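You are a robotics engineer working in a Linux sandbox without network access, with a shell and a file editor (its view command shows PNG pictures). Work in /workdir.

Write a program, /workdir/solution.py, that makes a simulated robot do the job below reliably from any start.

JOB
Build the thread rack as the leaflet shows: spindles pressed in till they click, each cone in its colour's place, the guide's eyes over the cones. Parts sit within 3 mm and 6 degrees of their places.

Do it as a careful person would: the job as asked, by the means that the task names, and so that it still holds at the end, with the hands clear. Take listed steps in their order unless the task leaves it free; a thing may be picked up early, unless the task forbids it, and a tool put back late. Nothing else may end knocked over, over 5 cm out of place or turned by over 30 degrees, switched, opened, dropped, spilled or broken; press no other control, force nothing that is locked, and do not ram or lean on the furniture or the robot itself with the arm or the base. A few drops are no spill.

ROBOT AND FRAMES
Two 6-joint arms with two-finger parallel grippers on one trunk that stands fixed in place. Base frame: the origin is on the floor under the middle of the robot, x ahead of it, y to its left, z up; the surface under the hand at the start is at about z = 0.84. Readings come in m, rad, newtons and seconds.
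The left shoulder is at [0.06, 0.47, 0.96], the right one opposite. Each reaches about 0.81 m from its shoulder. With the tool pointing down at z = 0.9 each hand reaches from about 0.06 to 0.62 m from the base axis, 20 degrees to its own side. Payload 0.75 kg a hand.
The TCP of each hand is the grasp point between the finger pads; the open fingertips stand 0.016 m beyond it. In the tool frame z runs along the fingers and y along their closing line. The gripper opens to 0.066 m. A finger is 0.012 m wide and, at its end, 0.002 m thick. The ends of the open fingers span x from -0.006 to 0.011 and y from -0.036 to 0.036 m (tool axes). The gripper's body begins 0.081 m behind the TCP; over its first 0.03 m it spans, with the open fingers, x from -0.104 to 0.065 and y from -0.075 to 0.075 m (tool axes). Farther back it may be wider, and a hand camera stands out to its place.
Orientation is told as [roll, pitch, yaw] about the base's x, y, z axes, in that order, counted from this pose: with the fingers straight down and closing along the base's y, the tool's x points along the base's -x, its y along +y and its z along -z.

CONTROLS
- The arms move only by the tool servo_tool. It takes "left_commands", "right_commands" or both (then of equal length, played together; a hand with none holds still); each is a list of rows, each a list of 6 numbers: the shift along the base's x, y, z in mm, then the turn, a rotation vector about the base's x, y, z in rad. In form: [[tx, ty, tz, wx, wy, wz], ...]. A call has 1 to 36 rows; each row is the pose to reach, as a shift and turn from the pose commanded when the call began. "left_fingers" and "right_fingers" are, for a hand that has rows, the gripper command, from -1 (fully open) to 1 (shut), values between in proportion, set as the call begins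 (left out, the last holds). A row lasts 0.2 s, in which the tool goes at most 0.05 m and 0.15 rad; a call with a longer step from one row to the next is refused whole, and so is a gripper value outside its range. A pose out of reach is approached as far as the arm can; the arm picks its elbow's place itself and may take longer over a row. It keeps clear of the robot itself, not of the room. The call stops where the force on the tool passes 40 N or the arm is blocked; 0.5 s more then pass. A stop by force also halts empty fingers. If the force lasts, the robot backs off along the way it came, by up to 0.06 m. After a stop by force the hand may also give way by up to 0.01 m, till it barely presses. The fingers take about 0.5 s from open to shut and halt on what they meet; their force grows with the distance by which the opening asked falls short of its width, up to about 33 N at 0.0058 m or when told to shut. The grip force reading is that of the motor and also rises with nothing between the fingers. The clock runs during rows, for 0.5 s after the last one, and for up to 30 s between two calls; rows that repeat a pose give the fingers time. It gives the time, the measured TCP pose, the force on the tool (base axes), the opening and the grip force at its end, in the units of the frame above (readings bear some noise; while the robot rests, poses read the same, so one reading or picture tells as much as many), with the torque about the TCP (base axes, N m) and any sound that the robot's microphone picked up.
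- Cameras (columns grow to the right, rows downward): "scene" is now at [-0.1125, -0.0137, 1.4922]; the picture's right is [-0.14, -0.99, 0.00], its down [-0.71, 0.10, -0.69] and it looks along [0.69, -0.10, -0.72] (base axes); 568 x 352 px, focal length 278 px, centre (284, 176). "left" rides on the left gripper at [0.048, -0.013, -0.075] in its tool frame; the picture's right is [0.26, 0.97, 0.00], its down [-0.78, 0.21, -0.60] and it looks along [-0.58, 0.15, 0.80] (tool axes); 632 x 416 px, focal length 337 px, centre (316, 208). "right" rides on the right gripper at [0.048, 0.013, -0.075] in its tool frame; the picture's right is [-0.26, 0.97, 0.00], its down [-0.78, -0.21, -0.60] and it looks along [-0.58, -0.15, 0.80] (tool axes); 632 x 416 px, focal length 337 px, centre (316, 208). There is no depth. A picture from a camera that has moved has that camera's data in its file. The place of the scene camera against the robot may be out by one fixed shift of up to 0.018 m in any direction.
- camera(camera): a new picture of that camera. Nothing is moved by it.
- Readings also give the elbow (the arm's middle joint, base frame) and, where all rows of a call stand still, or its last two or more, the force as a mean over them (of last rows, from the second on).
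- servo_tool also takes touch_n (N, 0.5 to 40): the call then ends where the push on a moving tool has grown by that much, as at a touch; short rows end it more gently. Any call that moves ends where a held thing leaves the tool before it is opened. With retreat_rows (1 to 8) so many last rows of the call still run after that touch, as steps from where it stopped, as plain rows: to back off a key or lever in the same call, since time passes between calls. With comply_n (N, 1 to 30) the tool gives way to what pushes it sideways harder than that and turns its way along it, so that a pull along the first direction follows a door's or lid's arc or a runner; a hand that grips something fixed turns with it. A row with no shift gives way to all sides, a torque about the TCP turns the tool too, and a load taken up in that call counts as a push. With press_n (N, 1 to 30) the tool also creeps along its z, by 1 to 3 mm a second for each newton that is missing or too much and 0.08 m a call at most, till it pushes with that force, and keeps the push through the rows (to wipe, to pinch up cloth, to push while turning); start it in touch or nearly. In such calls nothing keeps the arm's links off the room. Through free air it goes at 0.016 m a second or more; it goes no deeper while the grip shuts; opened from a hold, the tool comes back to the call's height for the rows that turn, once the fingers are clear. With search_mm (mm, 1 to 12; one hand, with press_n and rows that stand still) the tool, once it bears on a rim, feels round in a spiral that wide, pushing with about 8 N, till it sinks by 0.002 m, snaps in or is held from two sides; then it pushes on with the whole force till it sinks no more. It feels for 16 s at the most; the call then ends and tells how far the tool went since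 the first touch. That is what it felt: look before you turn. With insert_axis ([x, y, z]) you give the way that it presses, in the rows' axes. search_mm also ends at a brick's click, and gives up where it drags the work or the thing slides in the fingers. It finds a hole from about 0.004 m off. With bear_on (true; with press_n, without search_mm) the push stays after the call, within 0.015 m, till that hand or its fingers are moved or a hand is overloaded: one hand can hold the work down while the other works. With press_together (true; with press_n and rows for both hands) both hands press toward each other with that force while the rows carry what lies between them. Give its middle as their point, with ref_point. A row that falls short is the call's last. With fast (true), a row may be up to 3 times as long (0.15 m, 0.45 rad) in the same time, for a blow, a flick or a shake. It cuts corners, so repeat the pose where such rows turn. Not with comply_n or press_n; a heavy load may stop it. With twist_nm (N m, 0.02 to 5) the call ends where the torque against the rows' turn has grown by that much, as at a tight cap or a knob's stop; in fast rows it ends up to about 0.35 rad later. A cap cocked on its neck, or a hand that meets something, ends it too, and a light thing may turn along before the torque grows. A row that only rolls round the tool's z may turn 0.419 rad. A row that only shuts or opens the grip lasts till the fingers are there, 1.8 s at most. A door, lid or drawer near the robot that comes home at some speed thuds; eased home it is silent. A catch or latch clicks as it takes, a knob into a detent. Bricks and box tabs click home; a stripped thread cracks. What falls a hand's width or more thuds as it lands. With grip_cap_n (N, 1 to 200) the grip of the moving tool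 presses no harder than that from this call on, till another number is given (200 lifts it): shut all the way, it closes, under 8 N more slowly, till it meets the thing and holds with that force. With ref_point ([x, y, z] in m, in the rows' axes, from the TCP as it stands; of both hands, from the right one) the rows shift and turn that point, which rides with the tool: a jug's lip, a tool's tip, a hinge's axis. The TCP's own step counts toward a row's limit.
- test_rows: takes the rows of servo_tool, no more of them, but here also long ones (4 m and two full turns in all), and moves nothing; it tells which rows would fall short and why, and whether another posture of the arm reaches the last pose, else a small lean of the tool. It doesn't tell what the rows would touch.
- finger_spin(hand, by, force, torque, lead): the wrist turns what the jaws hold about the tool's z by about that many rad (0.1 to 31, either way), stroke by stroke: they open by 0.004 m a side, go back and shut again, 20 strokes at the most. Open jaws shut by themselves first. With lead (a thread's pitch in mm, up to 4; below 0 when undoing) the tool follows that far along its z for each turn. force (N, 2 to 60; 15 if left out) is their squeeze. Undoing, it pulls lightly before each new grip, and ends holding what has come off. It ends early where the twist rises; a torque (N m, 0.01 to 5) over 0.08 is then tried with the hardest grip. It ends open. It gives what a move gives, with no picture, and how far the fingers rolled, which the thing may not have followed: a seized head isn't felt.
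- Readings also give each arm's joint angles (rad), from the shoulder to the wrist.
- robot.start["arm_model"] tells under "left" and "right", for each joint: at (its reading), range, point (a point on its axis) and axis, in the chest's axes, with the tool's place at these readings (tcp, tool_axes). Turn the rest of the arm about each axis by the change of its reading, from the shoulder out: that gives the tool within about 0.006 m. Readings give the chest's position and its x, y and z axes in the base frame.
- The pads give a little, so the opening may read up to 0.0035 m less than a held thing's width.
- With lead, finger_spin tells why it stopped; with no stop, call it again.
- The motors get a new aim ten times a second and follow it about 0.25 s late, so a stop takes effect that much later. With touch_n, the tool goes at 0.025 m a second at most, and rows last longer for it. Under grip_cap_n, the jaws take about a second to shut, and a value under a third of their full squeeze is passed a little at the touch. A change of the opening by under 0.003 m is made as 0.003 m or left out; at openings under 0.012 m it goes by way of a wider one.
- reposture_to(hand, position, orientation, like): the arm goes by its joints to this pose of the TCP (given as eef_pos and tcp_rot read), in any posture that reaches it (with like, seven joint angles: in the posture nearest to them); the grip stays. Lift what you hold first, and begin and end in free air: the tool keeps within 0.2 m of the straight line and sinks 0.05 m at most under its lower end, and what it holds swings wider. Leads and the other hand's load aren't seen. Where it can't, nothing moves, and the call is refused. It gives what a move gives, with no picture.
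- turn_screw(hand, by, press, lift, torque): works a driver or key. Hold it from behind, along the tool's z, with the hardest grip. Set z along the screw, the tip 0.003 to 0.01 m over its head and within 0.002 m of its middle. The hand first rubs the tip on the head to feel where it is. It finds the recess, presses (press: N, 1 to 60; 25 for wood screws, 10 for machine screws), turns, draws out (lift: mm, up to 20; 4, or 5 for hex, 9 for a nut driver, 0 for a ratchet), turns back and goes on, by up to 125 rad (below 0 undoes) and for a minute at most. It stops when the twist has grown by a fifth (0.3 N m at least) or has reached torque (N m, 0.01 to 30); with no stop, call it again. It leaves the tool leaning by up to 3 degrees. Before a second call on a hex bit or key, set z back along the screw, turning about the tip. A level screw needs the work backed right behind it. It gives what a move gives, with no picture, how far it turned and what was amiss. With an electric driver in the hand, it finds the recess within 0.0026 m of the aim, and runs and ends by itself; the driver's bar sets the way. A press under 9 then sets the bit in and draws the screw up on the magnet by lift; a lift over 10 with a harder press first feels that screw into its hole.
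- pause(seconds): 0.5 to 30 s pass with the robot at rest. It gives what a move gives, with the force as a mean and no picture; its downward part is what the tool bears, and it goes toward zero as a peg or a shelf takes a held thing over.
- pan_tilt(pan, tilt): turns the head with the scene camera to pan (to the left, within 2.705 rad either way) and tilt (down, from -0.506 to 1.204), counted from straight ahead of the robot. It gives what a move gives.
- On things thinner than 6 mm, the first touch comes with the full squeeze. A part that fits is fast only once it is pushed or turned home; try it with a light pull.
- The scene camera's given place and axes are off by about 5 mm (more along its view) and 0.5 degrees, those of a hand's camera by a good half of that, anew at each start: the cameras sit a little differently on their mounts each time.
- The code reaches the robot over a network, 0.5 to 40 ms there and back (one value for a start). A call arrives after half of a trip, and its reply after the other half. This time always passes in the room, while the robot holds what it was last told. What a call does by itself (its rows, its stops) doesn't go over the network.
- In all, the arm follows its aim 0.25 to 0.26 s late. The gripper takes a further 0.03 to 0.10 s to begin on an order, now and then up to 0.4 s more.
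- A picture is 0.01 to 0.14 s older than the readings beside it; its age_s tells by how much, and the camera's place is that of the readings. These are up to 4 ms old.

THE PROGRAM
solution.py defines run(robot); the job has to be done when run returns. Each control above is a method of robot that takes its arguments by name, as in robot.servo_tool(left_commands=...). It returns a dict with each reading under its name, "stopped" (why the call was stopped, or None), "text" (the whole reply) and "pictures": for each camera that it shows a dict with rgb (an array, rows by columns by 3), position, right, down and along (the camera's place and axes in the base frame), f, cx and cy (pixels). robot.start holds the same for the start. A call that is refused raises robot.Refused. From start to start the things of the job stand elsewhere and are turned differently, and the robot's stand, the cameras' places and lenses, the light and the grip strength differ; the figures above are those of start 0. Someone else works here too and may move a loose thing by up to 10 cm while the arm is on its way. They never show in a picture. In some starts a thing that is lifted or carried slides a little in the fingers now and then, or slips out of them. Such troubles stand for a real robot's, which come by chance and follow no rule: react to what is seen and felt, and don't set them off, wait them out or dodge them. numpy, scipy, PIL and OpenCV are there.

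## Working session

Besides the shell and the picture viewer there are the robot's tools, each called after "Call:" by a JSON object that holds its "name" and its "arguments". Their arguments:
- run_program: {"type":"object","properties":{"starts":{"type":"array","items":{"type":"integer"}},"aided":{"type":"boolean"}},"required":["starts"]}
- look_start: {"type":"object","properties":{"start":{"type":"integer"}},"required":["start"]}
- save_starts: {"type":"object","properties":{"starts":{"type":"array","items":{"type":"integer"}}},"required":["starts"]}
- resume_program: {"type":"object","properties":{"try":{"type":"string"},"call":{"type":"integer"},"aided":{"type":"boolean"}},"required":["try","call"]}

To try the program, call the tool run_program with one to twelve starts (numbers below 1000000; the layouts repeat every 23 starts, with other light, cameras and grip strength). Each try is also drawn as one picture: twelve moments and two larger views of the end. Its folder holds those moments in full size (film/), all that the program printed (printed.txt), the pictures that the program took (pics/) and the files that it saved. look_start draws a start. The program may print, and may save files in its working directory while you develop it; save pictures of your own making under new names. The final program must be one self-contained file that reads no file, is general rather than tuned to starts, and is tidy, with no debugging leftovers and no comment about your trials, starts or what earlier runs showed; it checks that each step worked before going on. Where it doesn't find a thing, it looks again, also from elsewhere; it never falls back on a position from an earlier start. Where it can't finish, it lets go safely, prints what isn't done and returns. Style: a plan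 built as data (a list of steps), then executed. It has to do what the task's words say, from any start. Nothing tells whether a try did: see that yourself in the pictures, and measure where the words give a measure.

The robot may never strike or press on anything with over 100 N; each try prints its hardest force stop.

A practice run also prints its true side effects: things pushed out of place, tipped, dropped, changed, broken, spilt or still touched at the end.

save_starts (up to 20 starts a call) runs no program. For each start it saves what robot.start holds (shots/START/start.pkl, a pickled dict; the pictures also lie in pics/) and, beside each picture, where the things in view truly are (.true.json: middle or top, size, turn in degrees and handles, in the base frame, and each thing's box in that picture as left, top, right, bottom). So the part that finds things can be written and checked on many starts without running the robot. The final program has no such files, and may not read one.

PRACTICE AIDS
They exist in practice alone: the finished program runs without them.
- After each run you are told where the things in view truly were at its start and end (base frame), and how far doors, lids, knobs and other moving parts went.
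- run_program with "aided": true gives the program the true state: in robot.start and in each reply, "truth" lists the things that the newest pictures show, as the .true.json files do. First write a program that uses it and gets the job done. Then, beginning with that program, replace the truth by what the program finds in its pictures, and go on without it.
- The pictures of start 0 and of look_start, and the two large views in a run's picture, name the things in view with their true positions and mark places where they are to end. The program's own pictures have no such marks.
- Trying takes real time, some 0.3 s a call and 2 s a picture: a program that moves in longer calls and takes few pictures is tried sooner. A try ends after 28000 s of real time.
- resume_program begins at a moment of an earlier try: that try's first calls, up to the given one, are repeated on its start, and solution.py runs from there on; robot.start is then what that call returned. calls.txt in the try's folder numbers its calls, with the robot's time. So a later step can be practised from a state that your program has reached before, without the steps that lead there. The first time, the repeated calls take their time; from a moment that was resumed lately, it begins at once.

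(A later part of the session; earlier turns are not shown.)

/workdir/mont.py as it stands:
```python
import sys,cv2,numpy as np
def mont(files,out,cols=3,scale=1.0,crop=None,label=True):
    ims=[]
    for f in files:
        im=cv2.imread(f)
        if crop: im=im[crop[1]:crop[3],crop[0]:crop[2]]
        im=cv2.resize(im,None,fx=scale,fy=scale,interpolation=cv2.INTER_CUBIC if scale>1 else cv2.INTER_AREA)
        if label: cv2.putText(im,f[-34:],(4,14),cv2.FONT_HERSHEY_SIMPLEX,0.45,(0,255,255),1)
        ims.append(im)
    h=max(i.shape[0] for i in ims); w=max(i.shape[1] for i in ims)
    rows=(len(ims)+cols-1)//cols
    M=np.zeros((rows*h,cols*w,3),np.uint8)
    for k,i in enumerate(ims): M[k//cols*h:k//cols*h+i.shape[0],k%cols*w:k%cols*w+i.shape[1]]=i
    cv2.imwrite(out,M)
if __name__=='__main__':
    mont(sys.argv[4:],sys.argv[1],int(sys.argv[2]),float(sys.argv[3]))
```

View /workdir/v/a.png

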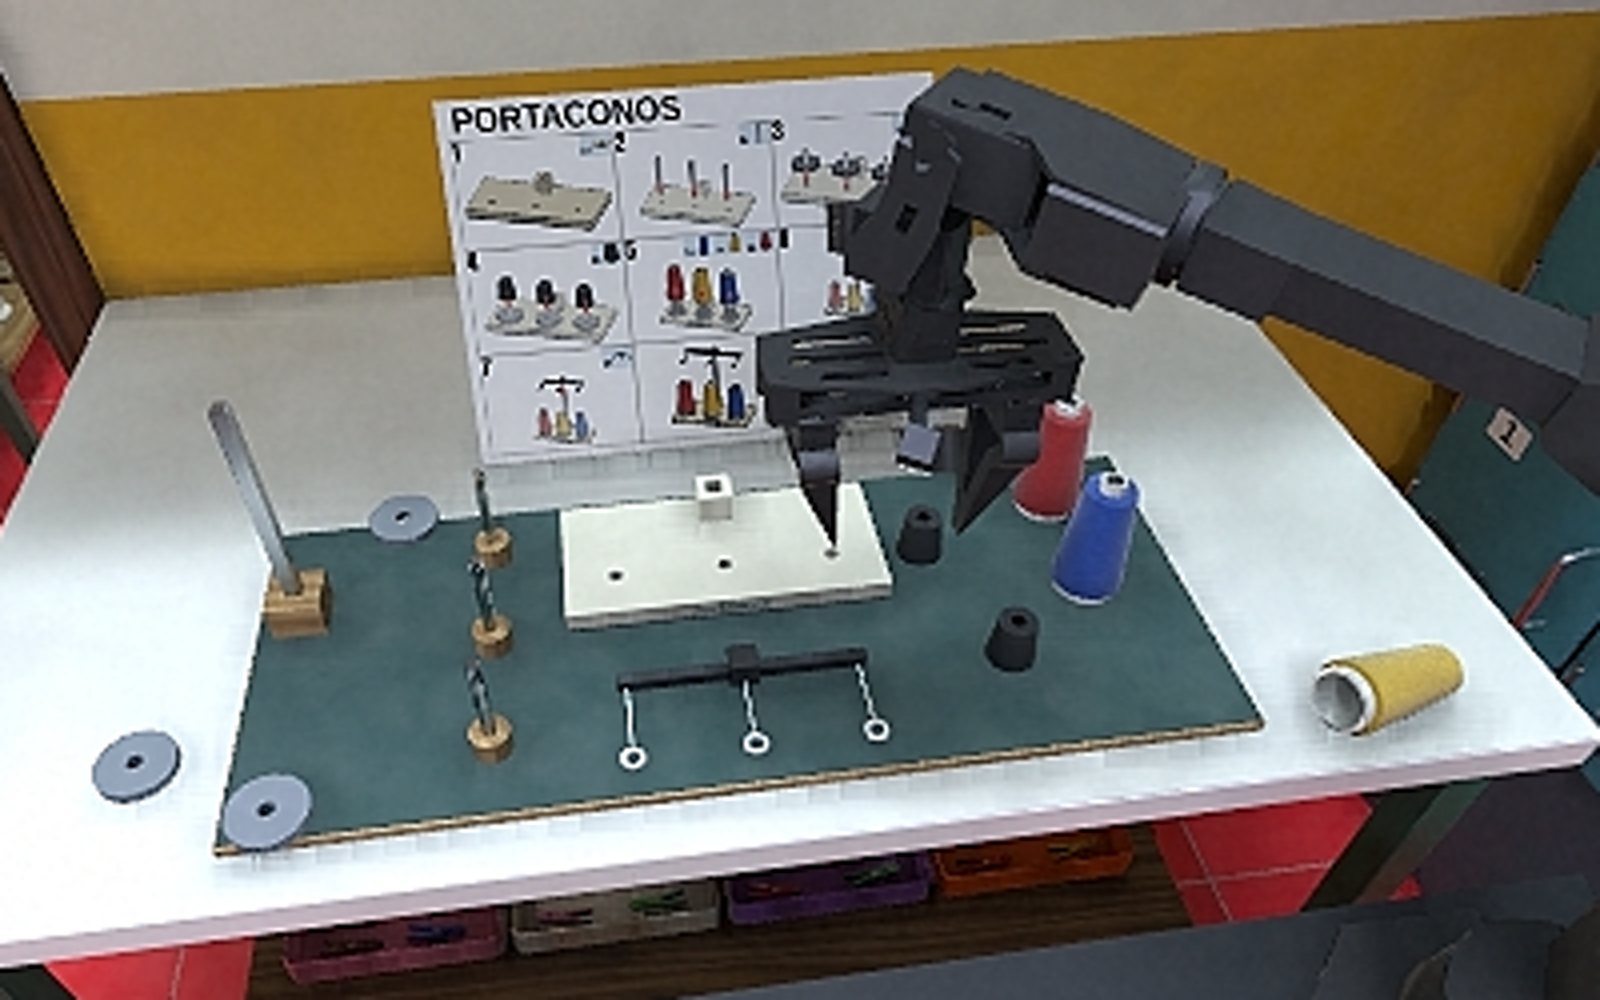

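View /workdir/v/b.png

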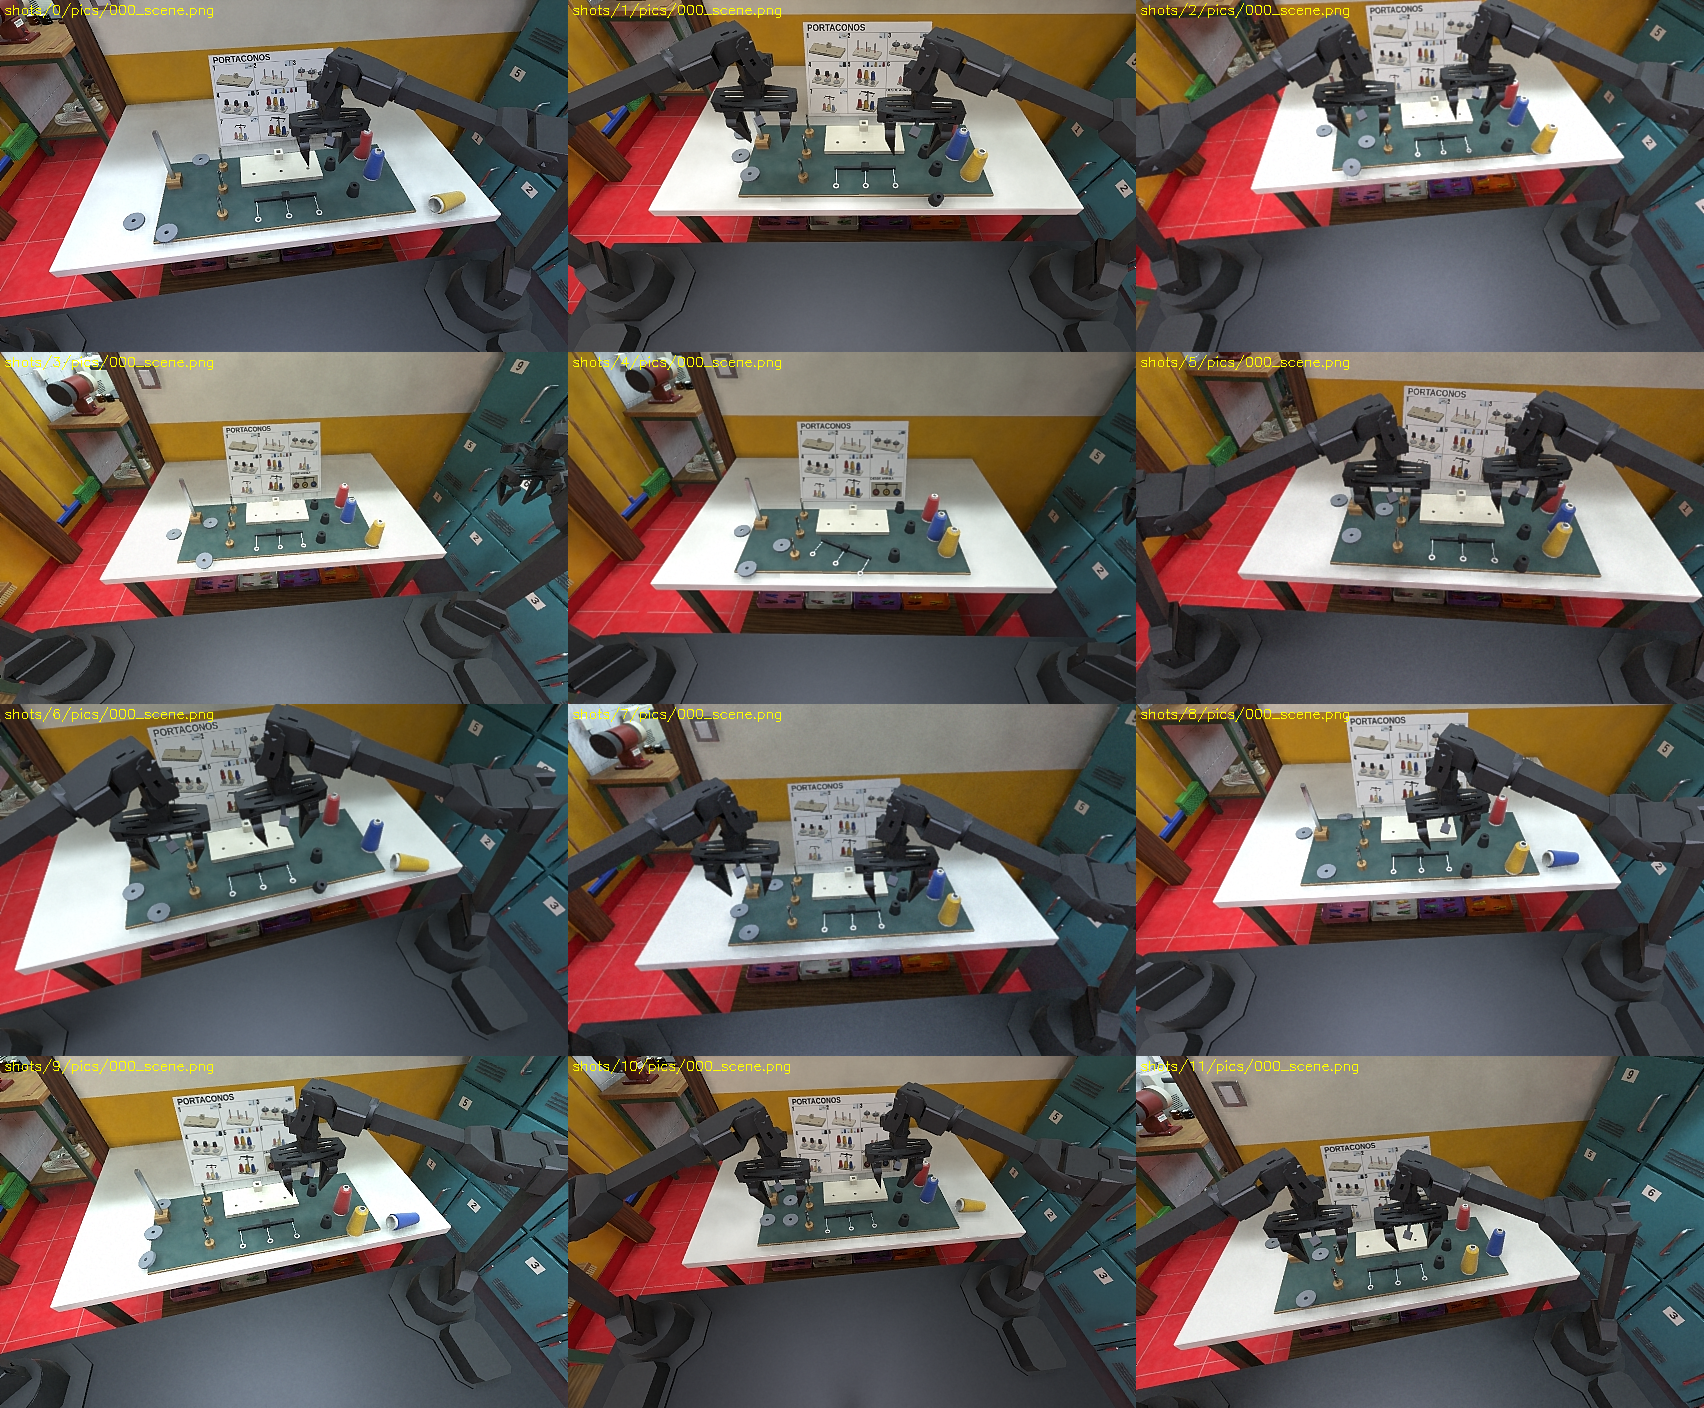

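View /workdir/v/c.png

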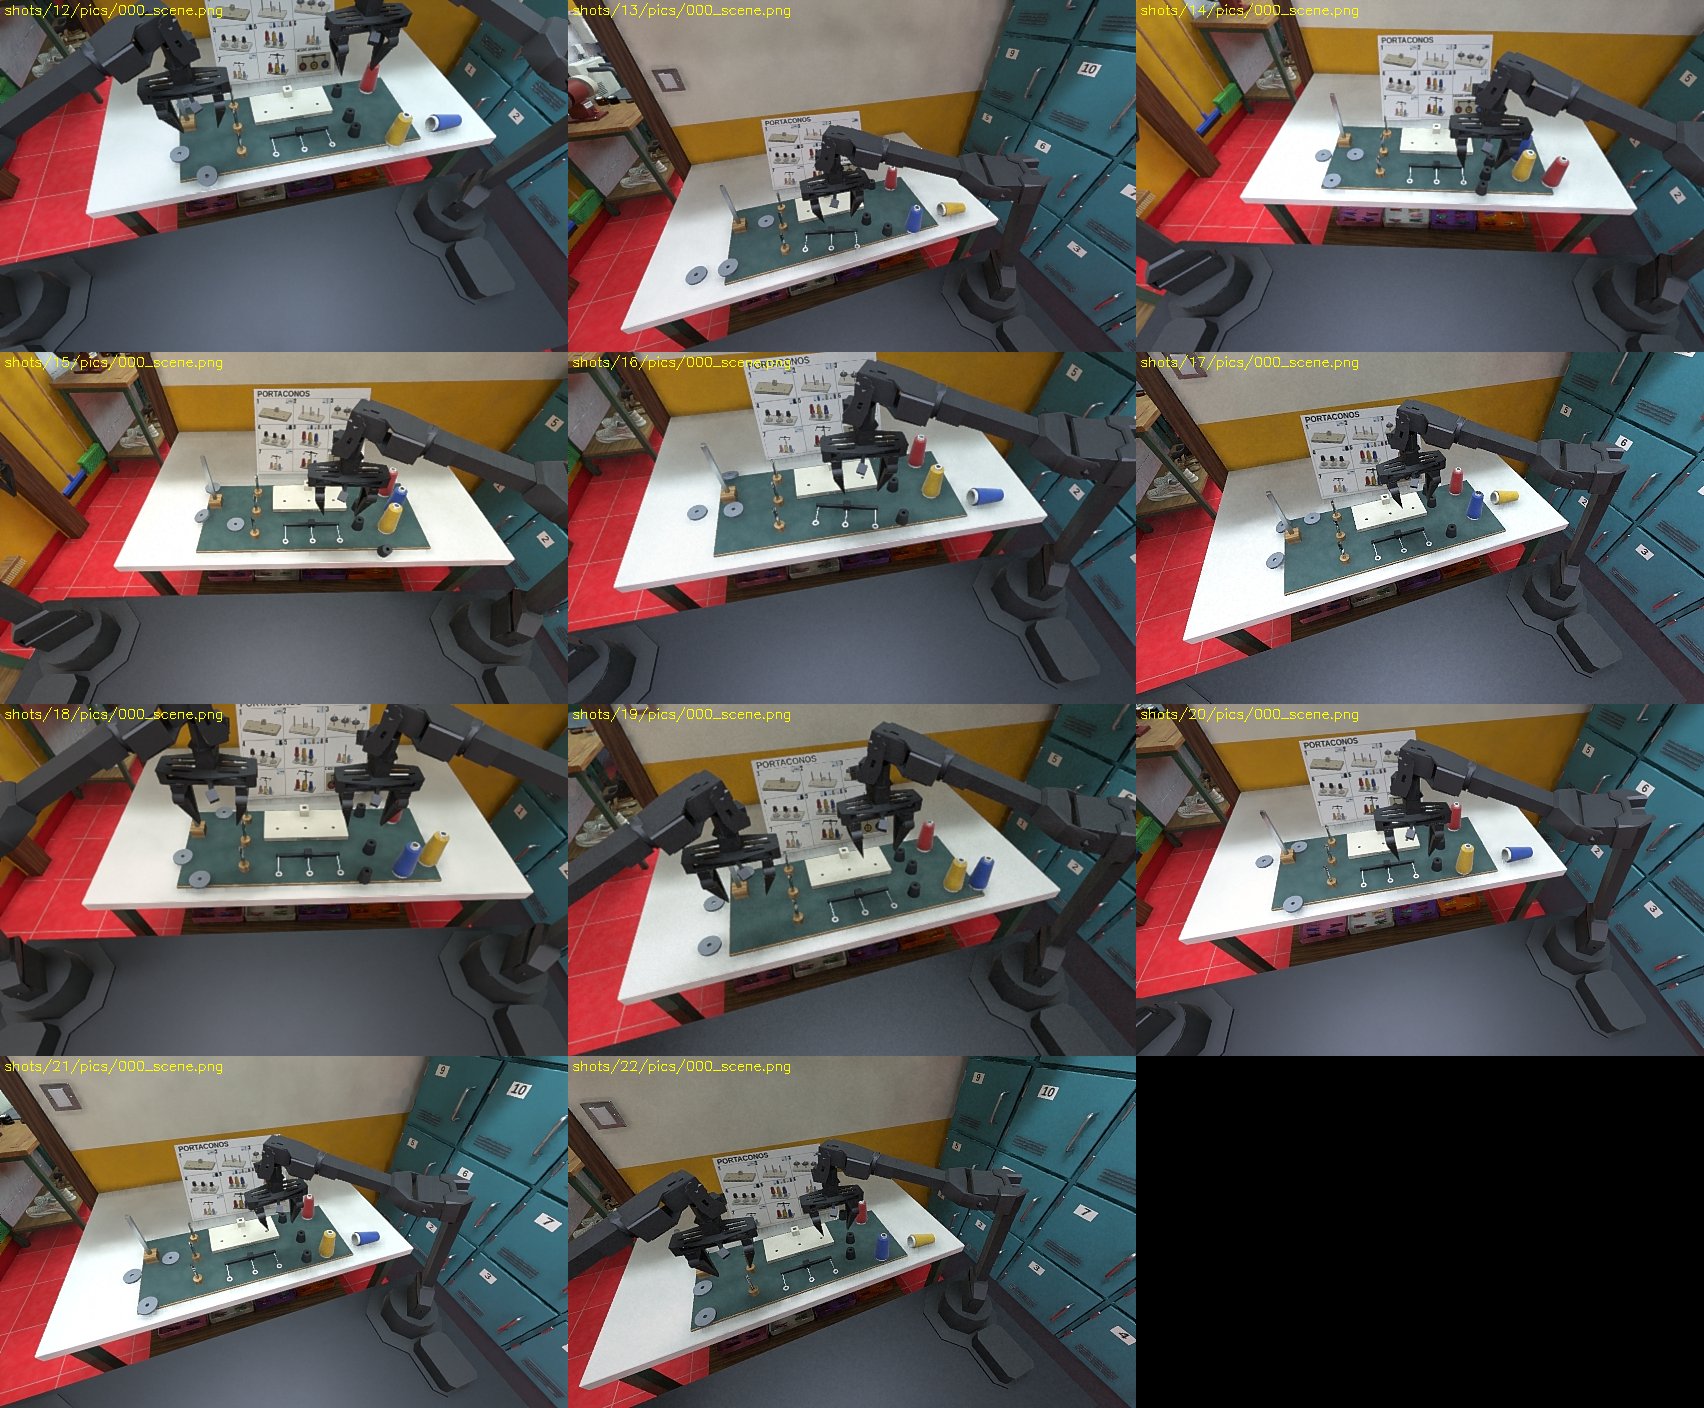

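View /workdir/v/d.png

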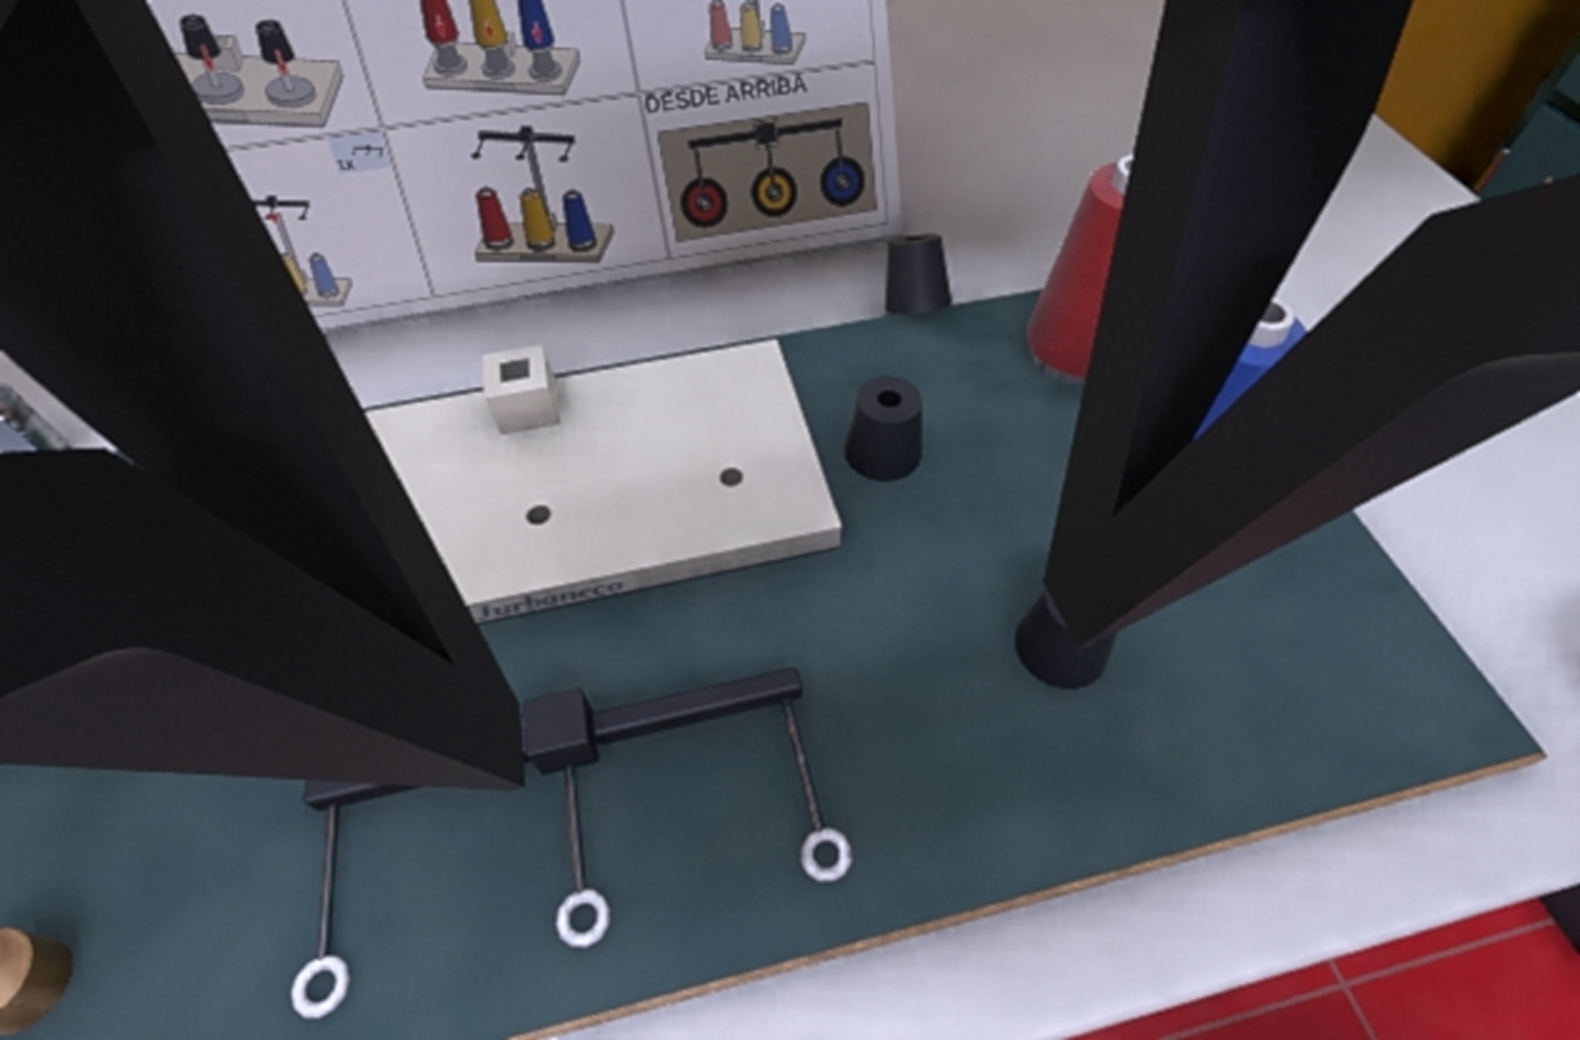

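```bash
cd /workdir; python3 -c "
import json,pickle
for i in range(23):
    th={}
    for c in ['scene','right','left']:
        for t in json.load(open(f'shots/{i}/pics/000_{c}.true.json'))['things']:
            th[(t['name'],tuple(t['centre']))]=t
    s=pickle.load(open(f'shots/{i}/start.pkl','rb'))
    print('==',i,s['left_eef_pos'],s['right_eef_pos'],s['right_tcp_rot'],s['scene']['position'] if 'scene' in s else s['pictures']['scene']['position'], s['pictures']['scene']['f'], s['pictures']['right']['f'])
    last=None
    for k in sorted(th):
        t=th[k]
        if k[0]!=last: print('\n  ',k[0][-10:],end=': '); last=k[0]
        print('(%d %d %d y%d%s)'%(*[round(x*1000) for x in t['centre']],t['yaw'],' T%d'%t['tilt'] if t['tilt'] else ''),end=' ')
    print()
" | grep -v '^$'
```

```text
== 0 [0.3425, 0.6986, 1.0774] [0.315, -0.1603, 1.0851] [-0.014, 0.012, 0.005] [-0.1125 -0.0137  1.4922] 278.4 337.4
   one holder: (397 -290 869 y-49) (515 -251 869 y-86) (622 -303 865 y106 T29) 
    of thread: (321 -546 863 y-173 T96) (460 -370 904 y-90) (555 -370 904 y-90) 
   cone pad: (330 235 855 y109) (390 335 844 y-67) (606 165 855 y38) 
   spindle: (365 90 896 y-90) (460 90 896 y-90) (555 90 896 y-90) 
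   quare mast: (510 235 951 y-90) 
   read guide: (374 -90 862 y-90) 
    kit board: (460 -90 860 y-90) 
    rack base: (525 -90 873 y-90) 
== 1 [0.3033, 0.1831, 1.0846] [0.2637, -0.1195, 1.085] [-0.017, 0.01, 0.004] [-1.1780e-01 -1.1000e-03  1.4835e+00] 268.8 337.4
   one holder: (289 -231 863 y-8 T19) (393 -249 869 y3) (463 -227 869 y22) 
    of thread: (377 -346 904 y25) (460 -320 904 y-90) (555 -320 904 y-90) 
   cone pad: (382 300 855 y30) (469 353 844 y165) (574 374 844 y-61) 
   spindle: (365 140 896 y-90) (460 140 896 y-90) (555 140 896 y-90) 
   quare mast: (510 285 951 y-90) 
   read guide: (374 -40 862 y-90) 
    kit board: (460 -40 860 y-90) 
    rack base: (525 -40 873 y-90) 
== 2 [0.28, 0.0748, 1.0842] [0.312, -0.1664, 1.0845] [-0.017, 0.014, 0.003] [-0.1228 -0.0089  1.4783] 243.2 337.4
   one holder: (390 -353 869 y-2) (479 -300 869 y-10) (575 -330 869 y134) 
    of thread: (374 -459 904 y167) (510 -420 904 y-90) (605 -420 904 y-90) 
   cone pad: (358 156 855 y153 T23) (461 111 855 y117) (543 266 844 y-25) 
   spindle: (415 40 896 y-90) (510 40 896 y-90) (605 40 896 y-90) 
   quare mast: (560 185 951 y-90) 
   read guide: (424 -140 862 y-90) 
    kit board: (510 -140 860 y-90) 
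    rack base: (575 -140 873 y-90) 
== 3 [0.3211, 0.7225, 1.078] [0.3313, -0.7125, 1.0721] [0.017, 0.021, -0.004] [-0.1121 -0.0085  1.4918] 219.5 337.4
   one holder: (412 -193 869 y-27) (510 -230 869 y-90) (601 -204 869 y25) 
    of thread: (387 -379 904 y-42) (510 -320 904 y-90) (605 -320 904 y-90) 
   cone pad: (355 223 854 y38 T20) (500 364 844 y81) (537 227 855 y118) 
   spindle: (415 140 896 y-90) (510 140 896 y-90) (605 140 896 y-90) 
   quare mast: (560 285 951 y-90) 
   read guide: (424 -40 862 y-90) 
== 4 [0.2927, 0.7491, 1.0753] [0.3556, -0.6814, 1.0747] [0.016, 0.024, -0.002] [-1.0930e-01  1.1000e-03  1.4957e+00] 253.9 337.4
   one holder: (414 -122 869 y-67) (541 -191 869 y147) (650 -168 869 y33) 
    of thread: (441 -292 904 y2) (510 -270 904 y-90) (605 -270 904 y-90) 
   cone pad: (365 328 855 y-100) (461 243 855 y-91) (540 404 844 y-98) 
   spindle: (415 190 896 y-90) (510 190 896 y-90) (605 190 896 y-90) 
   quare mast: (560 335 951 y-90) 
   read guide: (420 47 862 y-116) 
== 5 [0.2774, 0.0843, 1.0838] [0.3113, -0.168, 1.0854] [-0.014, 0.014, 0.003] [-0.1138  0.0044  1.4891] 282.3 337.4
   one holder: (325 -241 869 y83) (437 -269 869 y11) (583 -267 869 y-90) 
    of thread: (384 -337 904 y-93) (460 -370 904 y-90) (555 -370 904 y-90) 
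   cone pad: (402 228 855 y-126) (515 149 855 y145) (561 307 844 y30) 
   spindle: (365 90 896 y-90) (460 90 896 y-90) (555 90 896 y-90) 
   quare mast: (510 235 951 y-90) 
   read guide: (374 -90 862 y-90) 
    kit board: (460 -90 860 y-90) 
    rack base: (525 -90 873 y-90) 
== 6 [0.2779, 0.0827, 1.0839] [0.2604, -0.1273, 1.1088] [-0.018, 0.01, 0.004] [-0.1209 -0.0239  1.4837] 279.9 337.4
   one holder: (296 -240 864 y-165 T25) (403 -267 869 y-94) (580 -300 869 y104) 
    of thread: (304 -523 862 y1 T95) (407 -442 904 y27) (555 -370 904 y-90) 
   cone pad: (330 185 855 y132) (416 251 855 y-73) (643 212 844 y-150) 
   spindle: (365 90 896 y-90) (460 90 896 y-90) (555 90 896 y-90) 
   quare mast: (510 235 951 y-90) 
   read guide: (374 -90 862 y-90) 
    kit board: (460 -90 860 y-90) 
    rack base: (525 -90 873 y-90) 
== 7 [0.3043, 0.1821, 1.1111] [0.2682, -0.1082, 1.1048] [-0.017, 0.011, 0.007] [-0.1068 -0.0073  1.5004] 266.8 337.4
   one holder: (449 -176 869 y168) (506 -211 869 y-4) (655 -225 869 y-21) 
    of thread: (401 -327 904 y-25) (510 -320 904 y-90) (605 -320 904 y-90) 
   cone pad: (393 264 855 y87) (483 314 855 y-4) (595 219 855 y-161) 
   spindle: (415 140 896 y-90) (510 140 896 y-90) (605 140 896 y-90) 
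   quare mast: (560 285 951 y-90) 
   read guide: (424 -40 862 y-90) 
    kit board: (510 -40 860 y-90) 
    rack base: (575 -40 873 y-90) 
== 8 [0.3148, 0.7291, 1.0732] [0.2763, -0.0845, 1.0841] [-0.019, 0.011, 0.005] [-0.119  -0.0054  1.4822] 260.3 337.4
   one holder: (371 -174 869 y20) (494 -251 869 y-162) (623 -211 869 y-29) 
    of thread: (383 -321 904 y-107) (406 -480 862 y-157 T95) (605 -320 904 y-90) 
   cone pad: (400 246 855 y-156) (591 358 844 y-147) (662 222 855 y132 T24) 
   spindle: (415 140 896 y-90) (510 140 896 y-90) (605 140 896 y-90) 
   quare mast: (560 285 951 y-90) 
   read guide: (424 -40 862 y-90) 
    kit board: (510 -40 860 y-90) 
    rack base: (575 -40 873 y-90) 
== 9 [0.3375, 0.7051, 1.0754] [0.3045, -0.1803, 1.0851] [-0.016, 0.014, 0.005] [-0.1196 -0.0201  1.484 ] 243.6 337.4
   one holder: (365 -280 869 y-90) (520 -280 869 y-34) (590 -274 869 y88) 
    of thread: (317 -531 863 y4 T96) (318 -359 904 y7) (414 -349 904 y78) 
   cone pad: (354 272 855 y-147 T23) (454 262 855 y-102) (578 244 855 y33) 
   spindle: (365 90 896 y-90) (460 90 896 y-90) (555 90 896 y-90) 
   quare mast: (510 235 951 y-90) 
   read guide: (374 -90 862 y-90) 
    kit board: (460 -90 860 y-90) 
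    rack base: (525 -90 873 y-90) 
== 10 [0.2682, 0.1097, 1.0842] [0.3141, -0.1619, 1.0847] [-0.016, 0.014, 0.005] [-0.1221 -0.0084  1.479 ] 213.2 337.4
   one holder: (351 -250 869 y134) (468 -256 869 y69) (554 -293 869 y-116) 
    of thread: (395 -526 863 y-8 T96) (460 -370 904 y-90) (555 -370 904 y-90) 
   cone pad: (405 160 855 y57) (413 244 855 y-85) (504 166 855 y99) 
   spindle: (365 90 896 y-90) (460 90 896 y-90) (555 90 896 y-90) 
   quare mast: (510 235 951 y-90) 
   read guide: (377 -56 862 y-87) 
    kit board: (460 -90 860 y-90) 
    rack base: (525 -90 873 y-90) 
== 11 [0.2664, 0.1156, 1.1064] [0.2764, -0.0833, 1.0841] [-0.017, 0.01, 0.007] [-0.1105 -0.0189  1.4966] 242.1 337.4
   one holder: (387 -184 869 y129) (460 -230 869 y-90) (575 -231 869 y-157) 
    of thread: (352 -274 904 y10) (407 -387 904 y-170) (555 -320 904 y-90) 
   cone pad: (335 232 855 y-117) (508 208 855 y2) (612 389 844 y85) 
   spindle: (365 140 896 y-90) (460 140 896 y-90) (555 140 896 y-90) 
   quare mast: (510 285 951 y-90) 
   read guide: (374 -40 862 y-90) 
    kit board: (460 -40 860 y-90) 
    rack base: (525 -40 873 y-90) 
== 12 [0.2814, 0.0659, 1.0838] [0.3153, -0.2757, 1.1358] [-0.012, 0.012, 0.002] [-0.1268 -0.0181  1.4756] 268.9 337.4
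   one holder: (369 -353 869 y-5) (432 -358 869 y-71) (552 -359 869 y-168) 
    of thread: (316 -460 904 y-76) (345 -643 862 y-159 T95) (555 -470 904 y-90) 
   cone pad: (307 94 855 y-26 T22) (400 166 855 y-51) (614 147 854 y-141 T21) 
   spindle: (365 -10 896 y-90) (460 -10 896 y-90) (555 -10 896 y-90) 
   quare mast: (510 135 951 y-90) 
   read guide: (374 -190 862 y-90) 
    kit board: (460 -190 860 y-90) 
    rack base: (525 -190 873 y-90) 
== 13 [0.35, 0.69, 1.0723] [0.2651, -0.1162, 1.0847] [-0.017, 0.01, 0.003] [-0.1083 -0.0313  1.5066] 223.1 337.4
   one holder: (335 -305 869 y-70) (402 -252 869 y25) (578 -341 869 y171) 
    of thread: (324 -397 904 y-165) (354 -587 862 y180 T95) (555 -420 904 y-90) 
   cone pad: (358 211 855 y-168) (368 303 844 y-176) (510 99 855 y-142) 
   spindle: (365 40 896 y-90) (460 40 896 y-90) (555 40 896 y-90) 
   quare mast: (510 185 951 y-90) 
   read guide: (363 -111 862 y-104) 
    kit board: (460 -140 860 y-90) 
    rack base: (525 -140 873 y-90) 
== 14 [0.3221, 0.7224, 1.075] [0.2643, -0.1189, 1.0844] [-0.016, 0.01, 0.005] [-0.1152  0.0025  1.4869] 255.6 337.4
   one holder: (361 -176 869 y-96) (419 -196 869 y-11) (477 -217 869 y175) 
    of thread: (405 -398 904 y-31) (428 -309 904 y99) (510 -320 904 y-90) 
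   cone pad: (380 288 855 y132) (499 237 855 y14) (502 352 844 y98) 
   spindle: (415 140 896 y-90) (510 140 896 y-90) (605 140 896 y-90) 
   quare mast: (560 285 951 y-90) 
   read guide: (424 -40 862 y-90) 
    kit board: (510 -40 860 y-90) 
    rack base: (575 -40 873 y-90) 
== 15 [0.3453, 0.6954, 1.0746] [0.2608, -0.1259, 1.085] [-0.018, 0.011, 0.004] [-0.117  -0.002   1.4845] 243.4 337.4
   one holder: (294 -300 864 y71 T22) (396 -240 869 y-89) (478 -255 869 y135) 
    of thread: (387 -330 904 y-173) (460 -370 904 y-90) (555 -370 904 y-90) 
   cone pad: (410 157 855 y74) (454 277 853 y72 T20) (592 263 855 y61) 
   spindle: (365 90 896 y-90) (460 90 896 y-90) (555 90 896 y-90) 
   quare mast: (510 235 951 y-90) 
   read guide: (374 -90 862 y-90) 
    kit board: (460 -90 860 y-90) 
    rack base: (525 -90 873 y-90) 
== 16 [0.3323, 0.7113, 1.0761] [0.2649, -0.116, 1.0848] [-0.018, 0.01, 0.005] [-0.1227 -0.0162  1.4796] 275.9 337.4
   one holder: (327 -253 869 y44) (456 -262 869 y72) (536 -269 869 y12) 
    of thread: (360 -529 862 y-7 T95) (415 -371 904 y176) (555 -370 904 y-90) 
   cone pad: (456 222 855 y72) (478 332 844 y27) (613 244 855 y-70 T23) 
   spindle: (365 90 896 y-90) (460 90 896 y-90) (555 90 896 y-90) 
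   quare mast: (510 235 951 y-90) 
   read guide: (374 -99 862 y-105) 
    kit board: (460 -90 860 y-90) 
    rack base: (525 -90 873 y-90) 
== 17 [0.3648, 0.6685, 1.0729] [0.3135, -0.1635, 1.0854] [-0.014, 0.012, 0.005] [-0.1186 -0.031   1.4894] 246.5 337.4
   one holder: (356 -311 869 y-166) (515 -303 869 y-97) (586 -311 869 y-62) 
    of thread: (411 -425 904 y-42) (449 -583 863 y-1 T96) (555 -420 904 y-90) 
   cone pad: (441 244 850 y-16 T12) (582 222 855 y163 T24) (583 124 855 y-10) 
   spindle: (365 40 896 y-90) (460 40 896 y-90) (555 40 896 y-90) 
   quare mast: (510 185 951 y-90) 
   read guide: (374 -140 862 y-90) 
    kit board: (460 -140 860 y-90) 
    rack base: (525 -140 873 y-90) 
== 18 [0.2707, 0.104, 1.124] [0.3026, -0.184, 1.0853] [-0.014, 0.012, 0.004] [-0.1211 -0.0029  1.4796] 277.4 337.4
   one holder: (319 -236 869 y-2) (420 -270 869 y-104) (580 -273 869 y-168) 
    of thread: (342 -344 904 y-88) (379 -428 904 y-123) (555 -370 904 y-90) 
   cone pad: (327 207 855 y-98) (409 267 855 y-28) (594 167 855 y69) 
   spindle: (365 90 896 y-90) (460 90 896 y-90) (555 90 896 y-90) 
   quare mast: (510 235 951 y-90) 
   read guide: (374 -90 862 y-90) 
    kit board: (460 -90 860 y-90) 
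    rack base: (525 -90 873 y-90) 
== 19 [0.282, 0.0675, 1.0838] [0.2981, -0.1912, 1.1187] [-0.012, 0.012, 0.004] [-0.115  -0.0266  1.4927] 285.6 337.4
   one holder: (371 -348 869 y179) (460 -380 869 y-90) (525 -367 869 y129) 
    of thread: (351 -546 904 y-82) (365 -470 904 y-90) (555 -470 904 y-90) 
   cone pad: (355 218 844 y163) (498 214 844 y-144) (591 123 855 y172) 
   spindle: (365 -10 896 y-90) (460 -10 896 y-90) (555 -10 896 y-90) 
   quare mast: (510 135 951 y-90) 
   read guide: (374 -190 862 y-90) 
    kit board: (460 -190 860 y-90) 
    rack base: (525 -190 873 y-90) 
== 20 [0.3108, 0.7332, 1.0733] [0.2742, -0.0915, 1.084] [-0.019, 0.011, 0.005] [-0.1188 -0.0199  1.485 ] 247.6 337.4
   one holder: (414 -201 869 y55) (511 -240 869 y-62) (650 -228 869 y93) 
    of thread: (388 -286 904 y20) (407 -492 862 y-158 T95) (605 -320 904 y-90) 
   cone pad: (362 254 855 y-3) (577 374 844 y68) (612 257 855 y99) 
   spindle: (415 140 896 y-90) (510 140 896 y-90) (605 140 896 y-90) 
   quare mast: (560 285 951 y-90) 
   read guide: (424 -40 862 y-90) 
    kit board: (510 -40 860 y-90) 
    rack base: (575 -40 873 y-90) 
== 21 [0.3468, 0.6938, 1.0746] [0.3135, -0.1632, 1.0846] [-0.016, 0.014, 0.002] [-0.115  -0.0311  1.4947] 230.0 337.4
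   one holder: (341 -276 869 y-53) (436 -292 869 y32) (560 -260 869 y-99) 
    of thread: (346 -354 904 y85) (357 -531 862 y-177 T95) (555 -370 904 y-90) 
   cone pad: (322 238 855 y-169) (459 298 844 y73) (488 175 855 y90) 
   spindle: (365 90 896 y-90) (460 90 896 y-90) (555 90 896 y-90) 
   quare mast: (510 235 951 y-90) 
   read guide: (374 -90 862 y-90) 
    kit board: (460 -90 860 y-90) 
    rack base: (525 -90 873 y-90) 
== 22 [0.2787, 0.0801, 1.0836] [0.3092, -0.172, 1.0853] [-0.016, 0.012, 0.003] [-0.1165 -0.0392  1.4971] 224.9 337.4
   one holder: (386 -250 869 y9) (460 -280 869 y-90) (606 -305 869 y-12) 
    of thread: (343 -354 904 y-83) (345 -536 862 y169 T95) (555 -370 904 y-90) 
   cone pad: (333 228 855 y51) (444 241 855 y-173) (605 258 855 y-123) 
   spindle: (365 90 896 y-90) (460 90 896 y-90) (555 90 896 y-90) 
   quare mast: (510 235 951 y-90) 
   read guide: (374 -90 862 y-90) 
    kit board: (460 -90 860 y-90) 
    rack base: (525 -90 873 y-90) 
```

Call:
{"name": "look_start", "arguments": {"start": 4}}

```text
t: 0.0
left_eef_pos: [0.2927, 0.7491, 1.0753]
left_tcp_rot: [-0.021, 0.019, 0.002]
left_force: [-0.4, -1.4, -0.2]
left_wrist_torque: [-0.01, 0.0, -0.01]
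left_gripper_width: 0.0661
left_finger_force: 0.0
left_joint angles: [-0.874, 0.033, 0.0, 1.48, -0.002, 1.656, -0.873]
left_elbow: [0.105, 0.5231, 1.2581]
right_eef_pos: [0.3556, -0.6814, 1.0747]
right_tcp_rot: [0.016, 0.024, -0.002]
right_force: [0.3, -0.1, 0.5]
right_wrist_torque: [-0.01, -0.01, 0.0]
right_gripper_width: 0.0661
right_finger_force: 0.0
right_joint angles: [-0.62, 0.033, 0.0, 1.482, 0.0, 1.656, -0.62]
right_elbow: [0.117, -0.5109, 1.2579]
chest position: [-0.0003, 0.0, 0.96]
chest axes: [[1.0, 0.0, 0.0], [0.0, 1.0, 0.0], [0.0, 0.0, 1.0]]
head pan, tilt: [0.01, 0.766]
pictures: runs/003_start4/pics/000_scene.png, runs/003_start4/pics/000_right.png, runs/003_start4/pics/000_left.png
```

```bash
cd /workdir; ls -R runs; python3 -c "
from mont import *
mont(['runs/003_start4/pics/000_scene.png'],'v/a.png',1,3,None,False)
ims=[]
for i in [1,2,5,6,7,10,12,18,19]:
    im=cv2.imread('shots/%d/pics/000_left.png'%i)[::-1,::-1]
    cv2.imwrite('v/t%d.png'%i,im)
mont(['v/t%d.png'%i for i in [1,2,5,6,7,10,12,18,19]],'v/b.png',3,1)
"
```

```text
runs:
003_start4

runs/003_start4:
pics

runs/003_start4/pics:
000_left.json
000_left.png
000_right.json
000_right.png
000_scene.json
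000_scene.png
```

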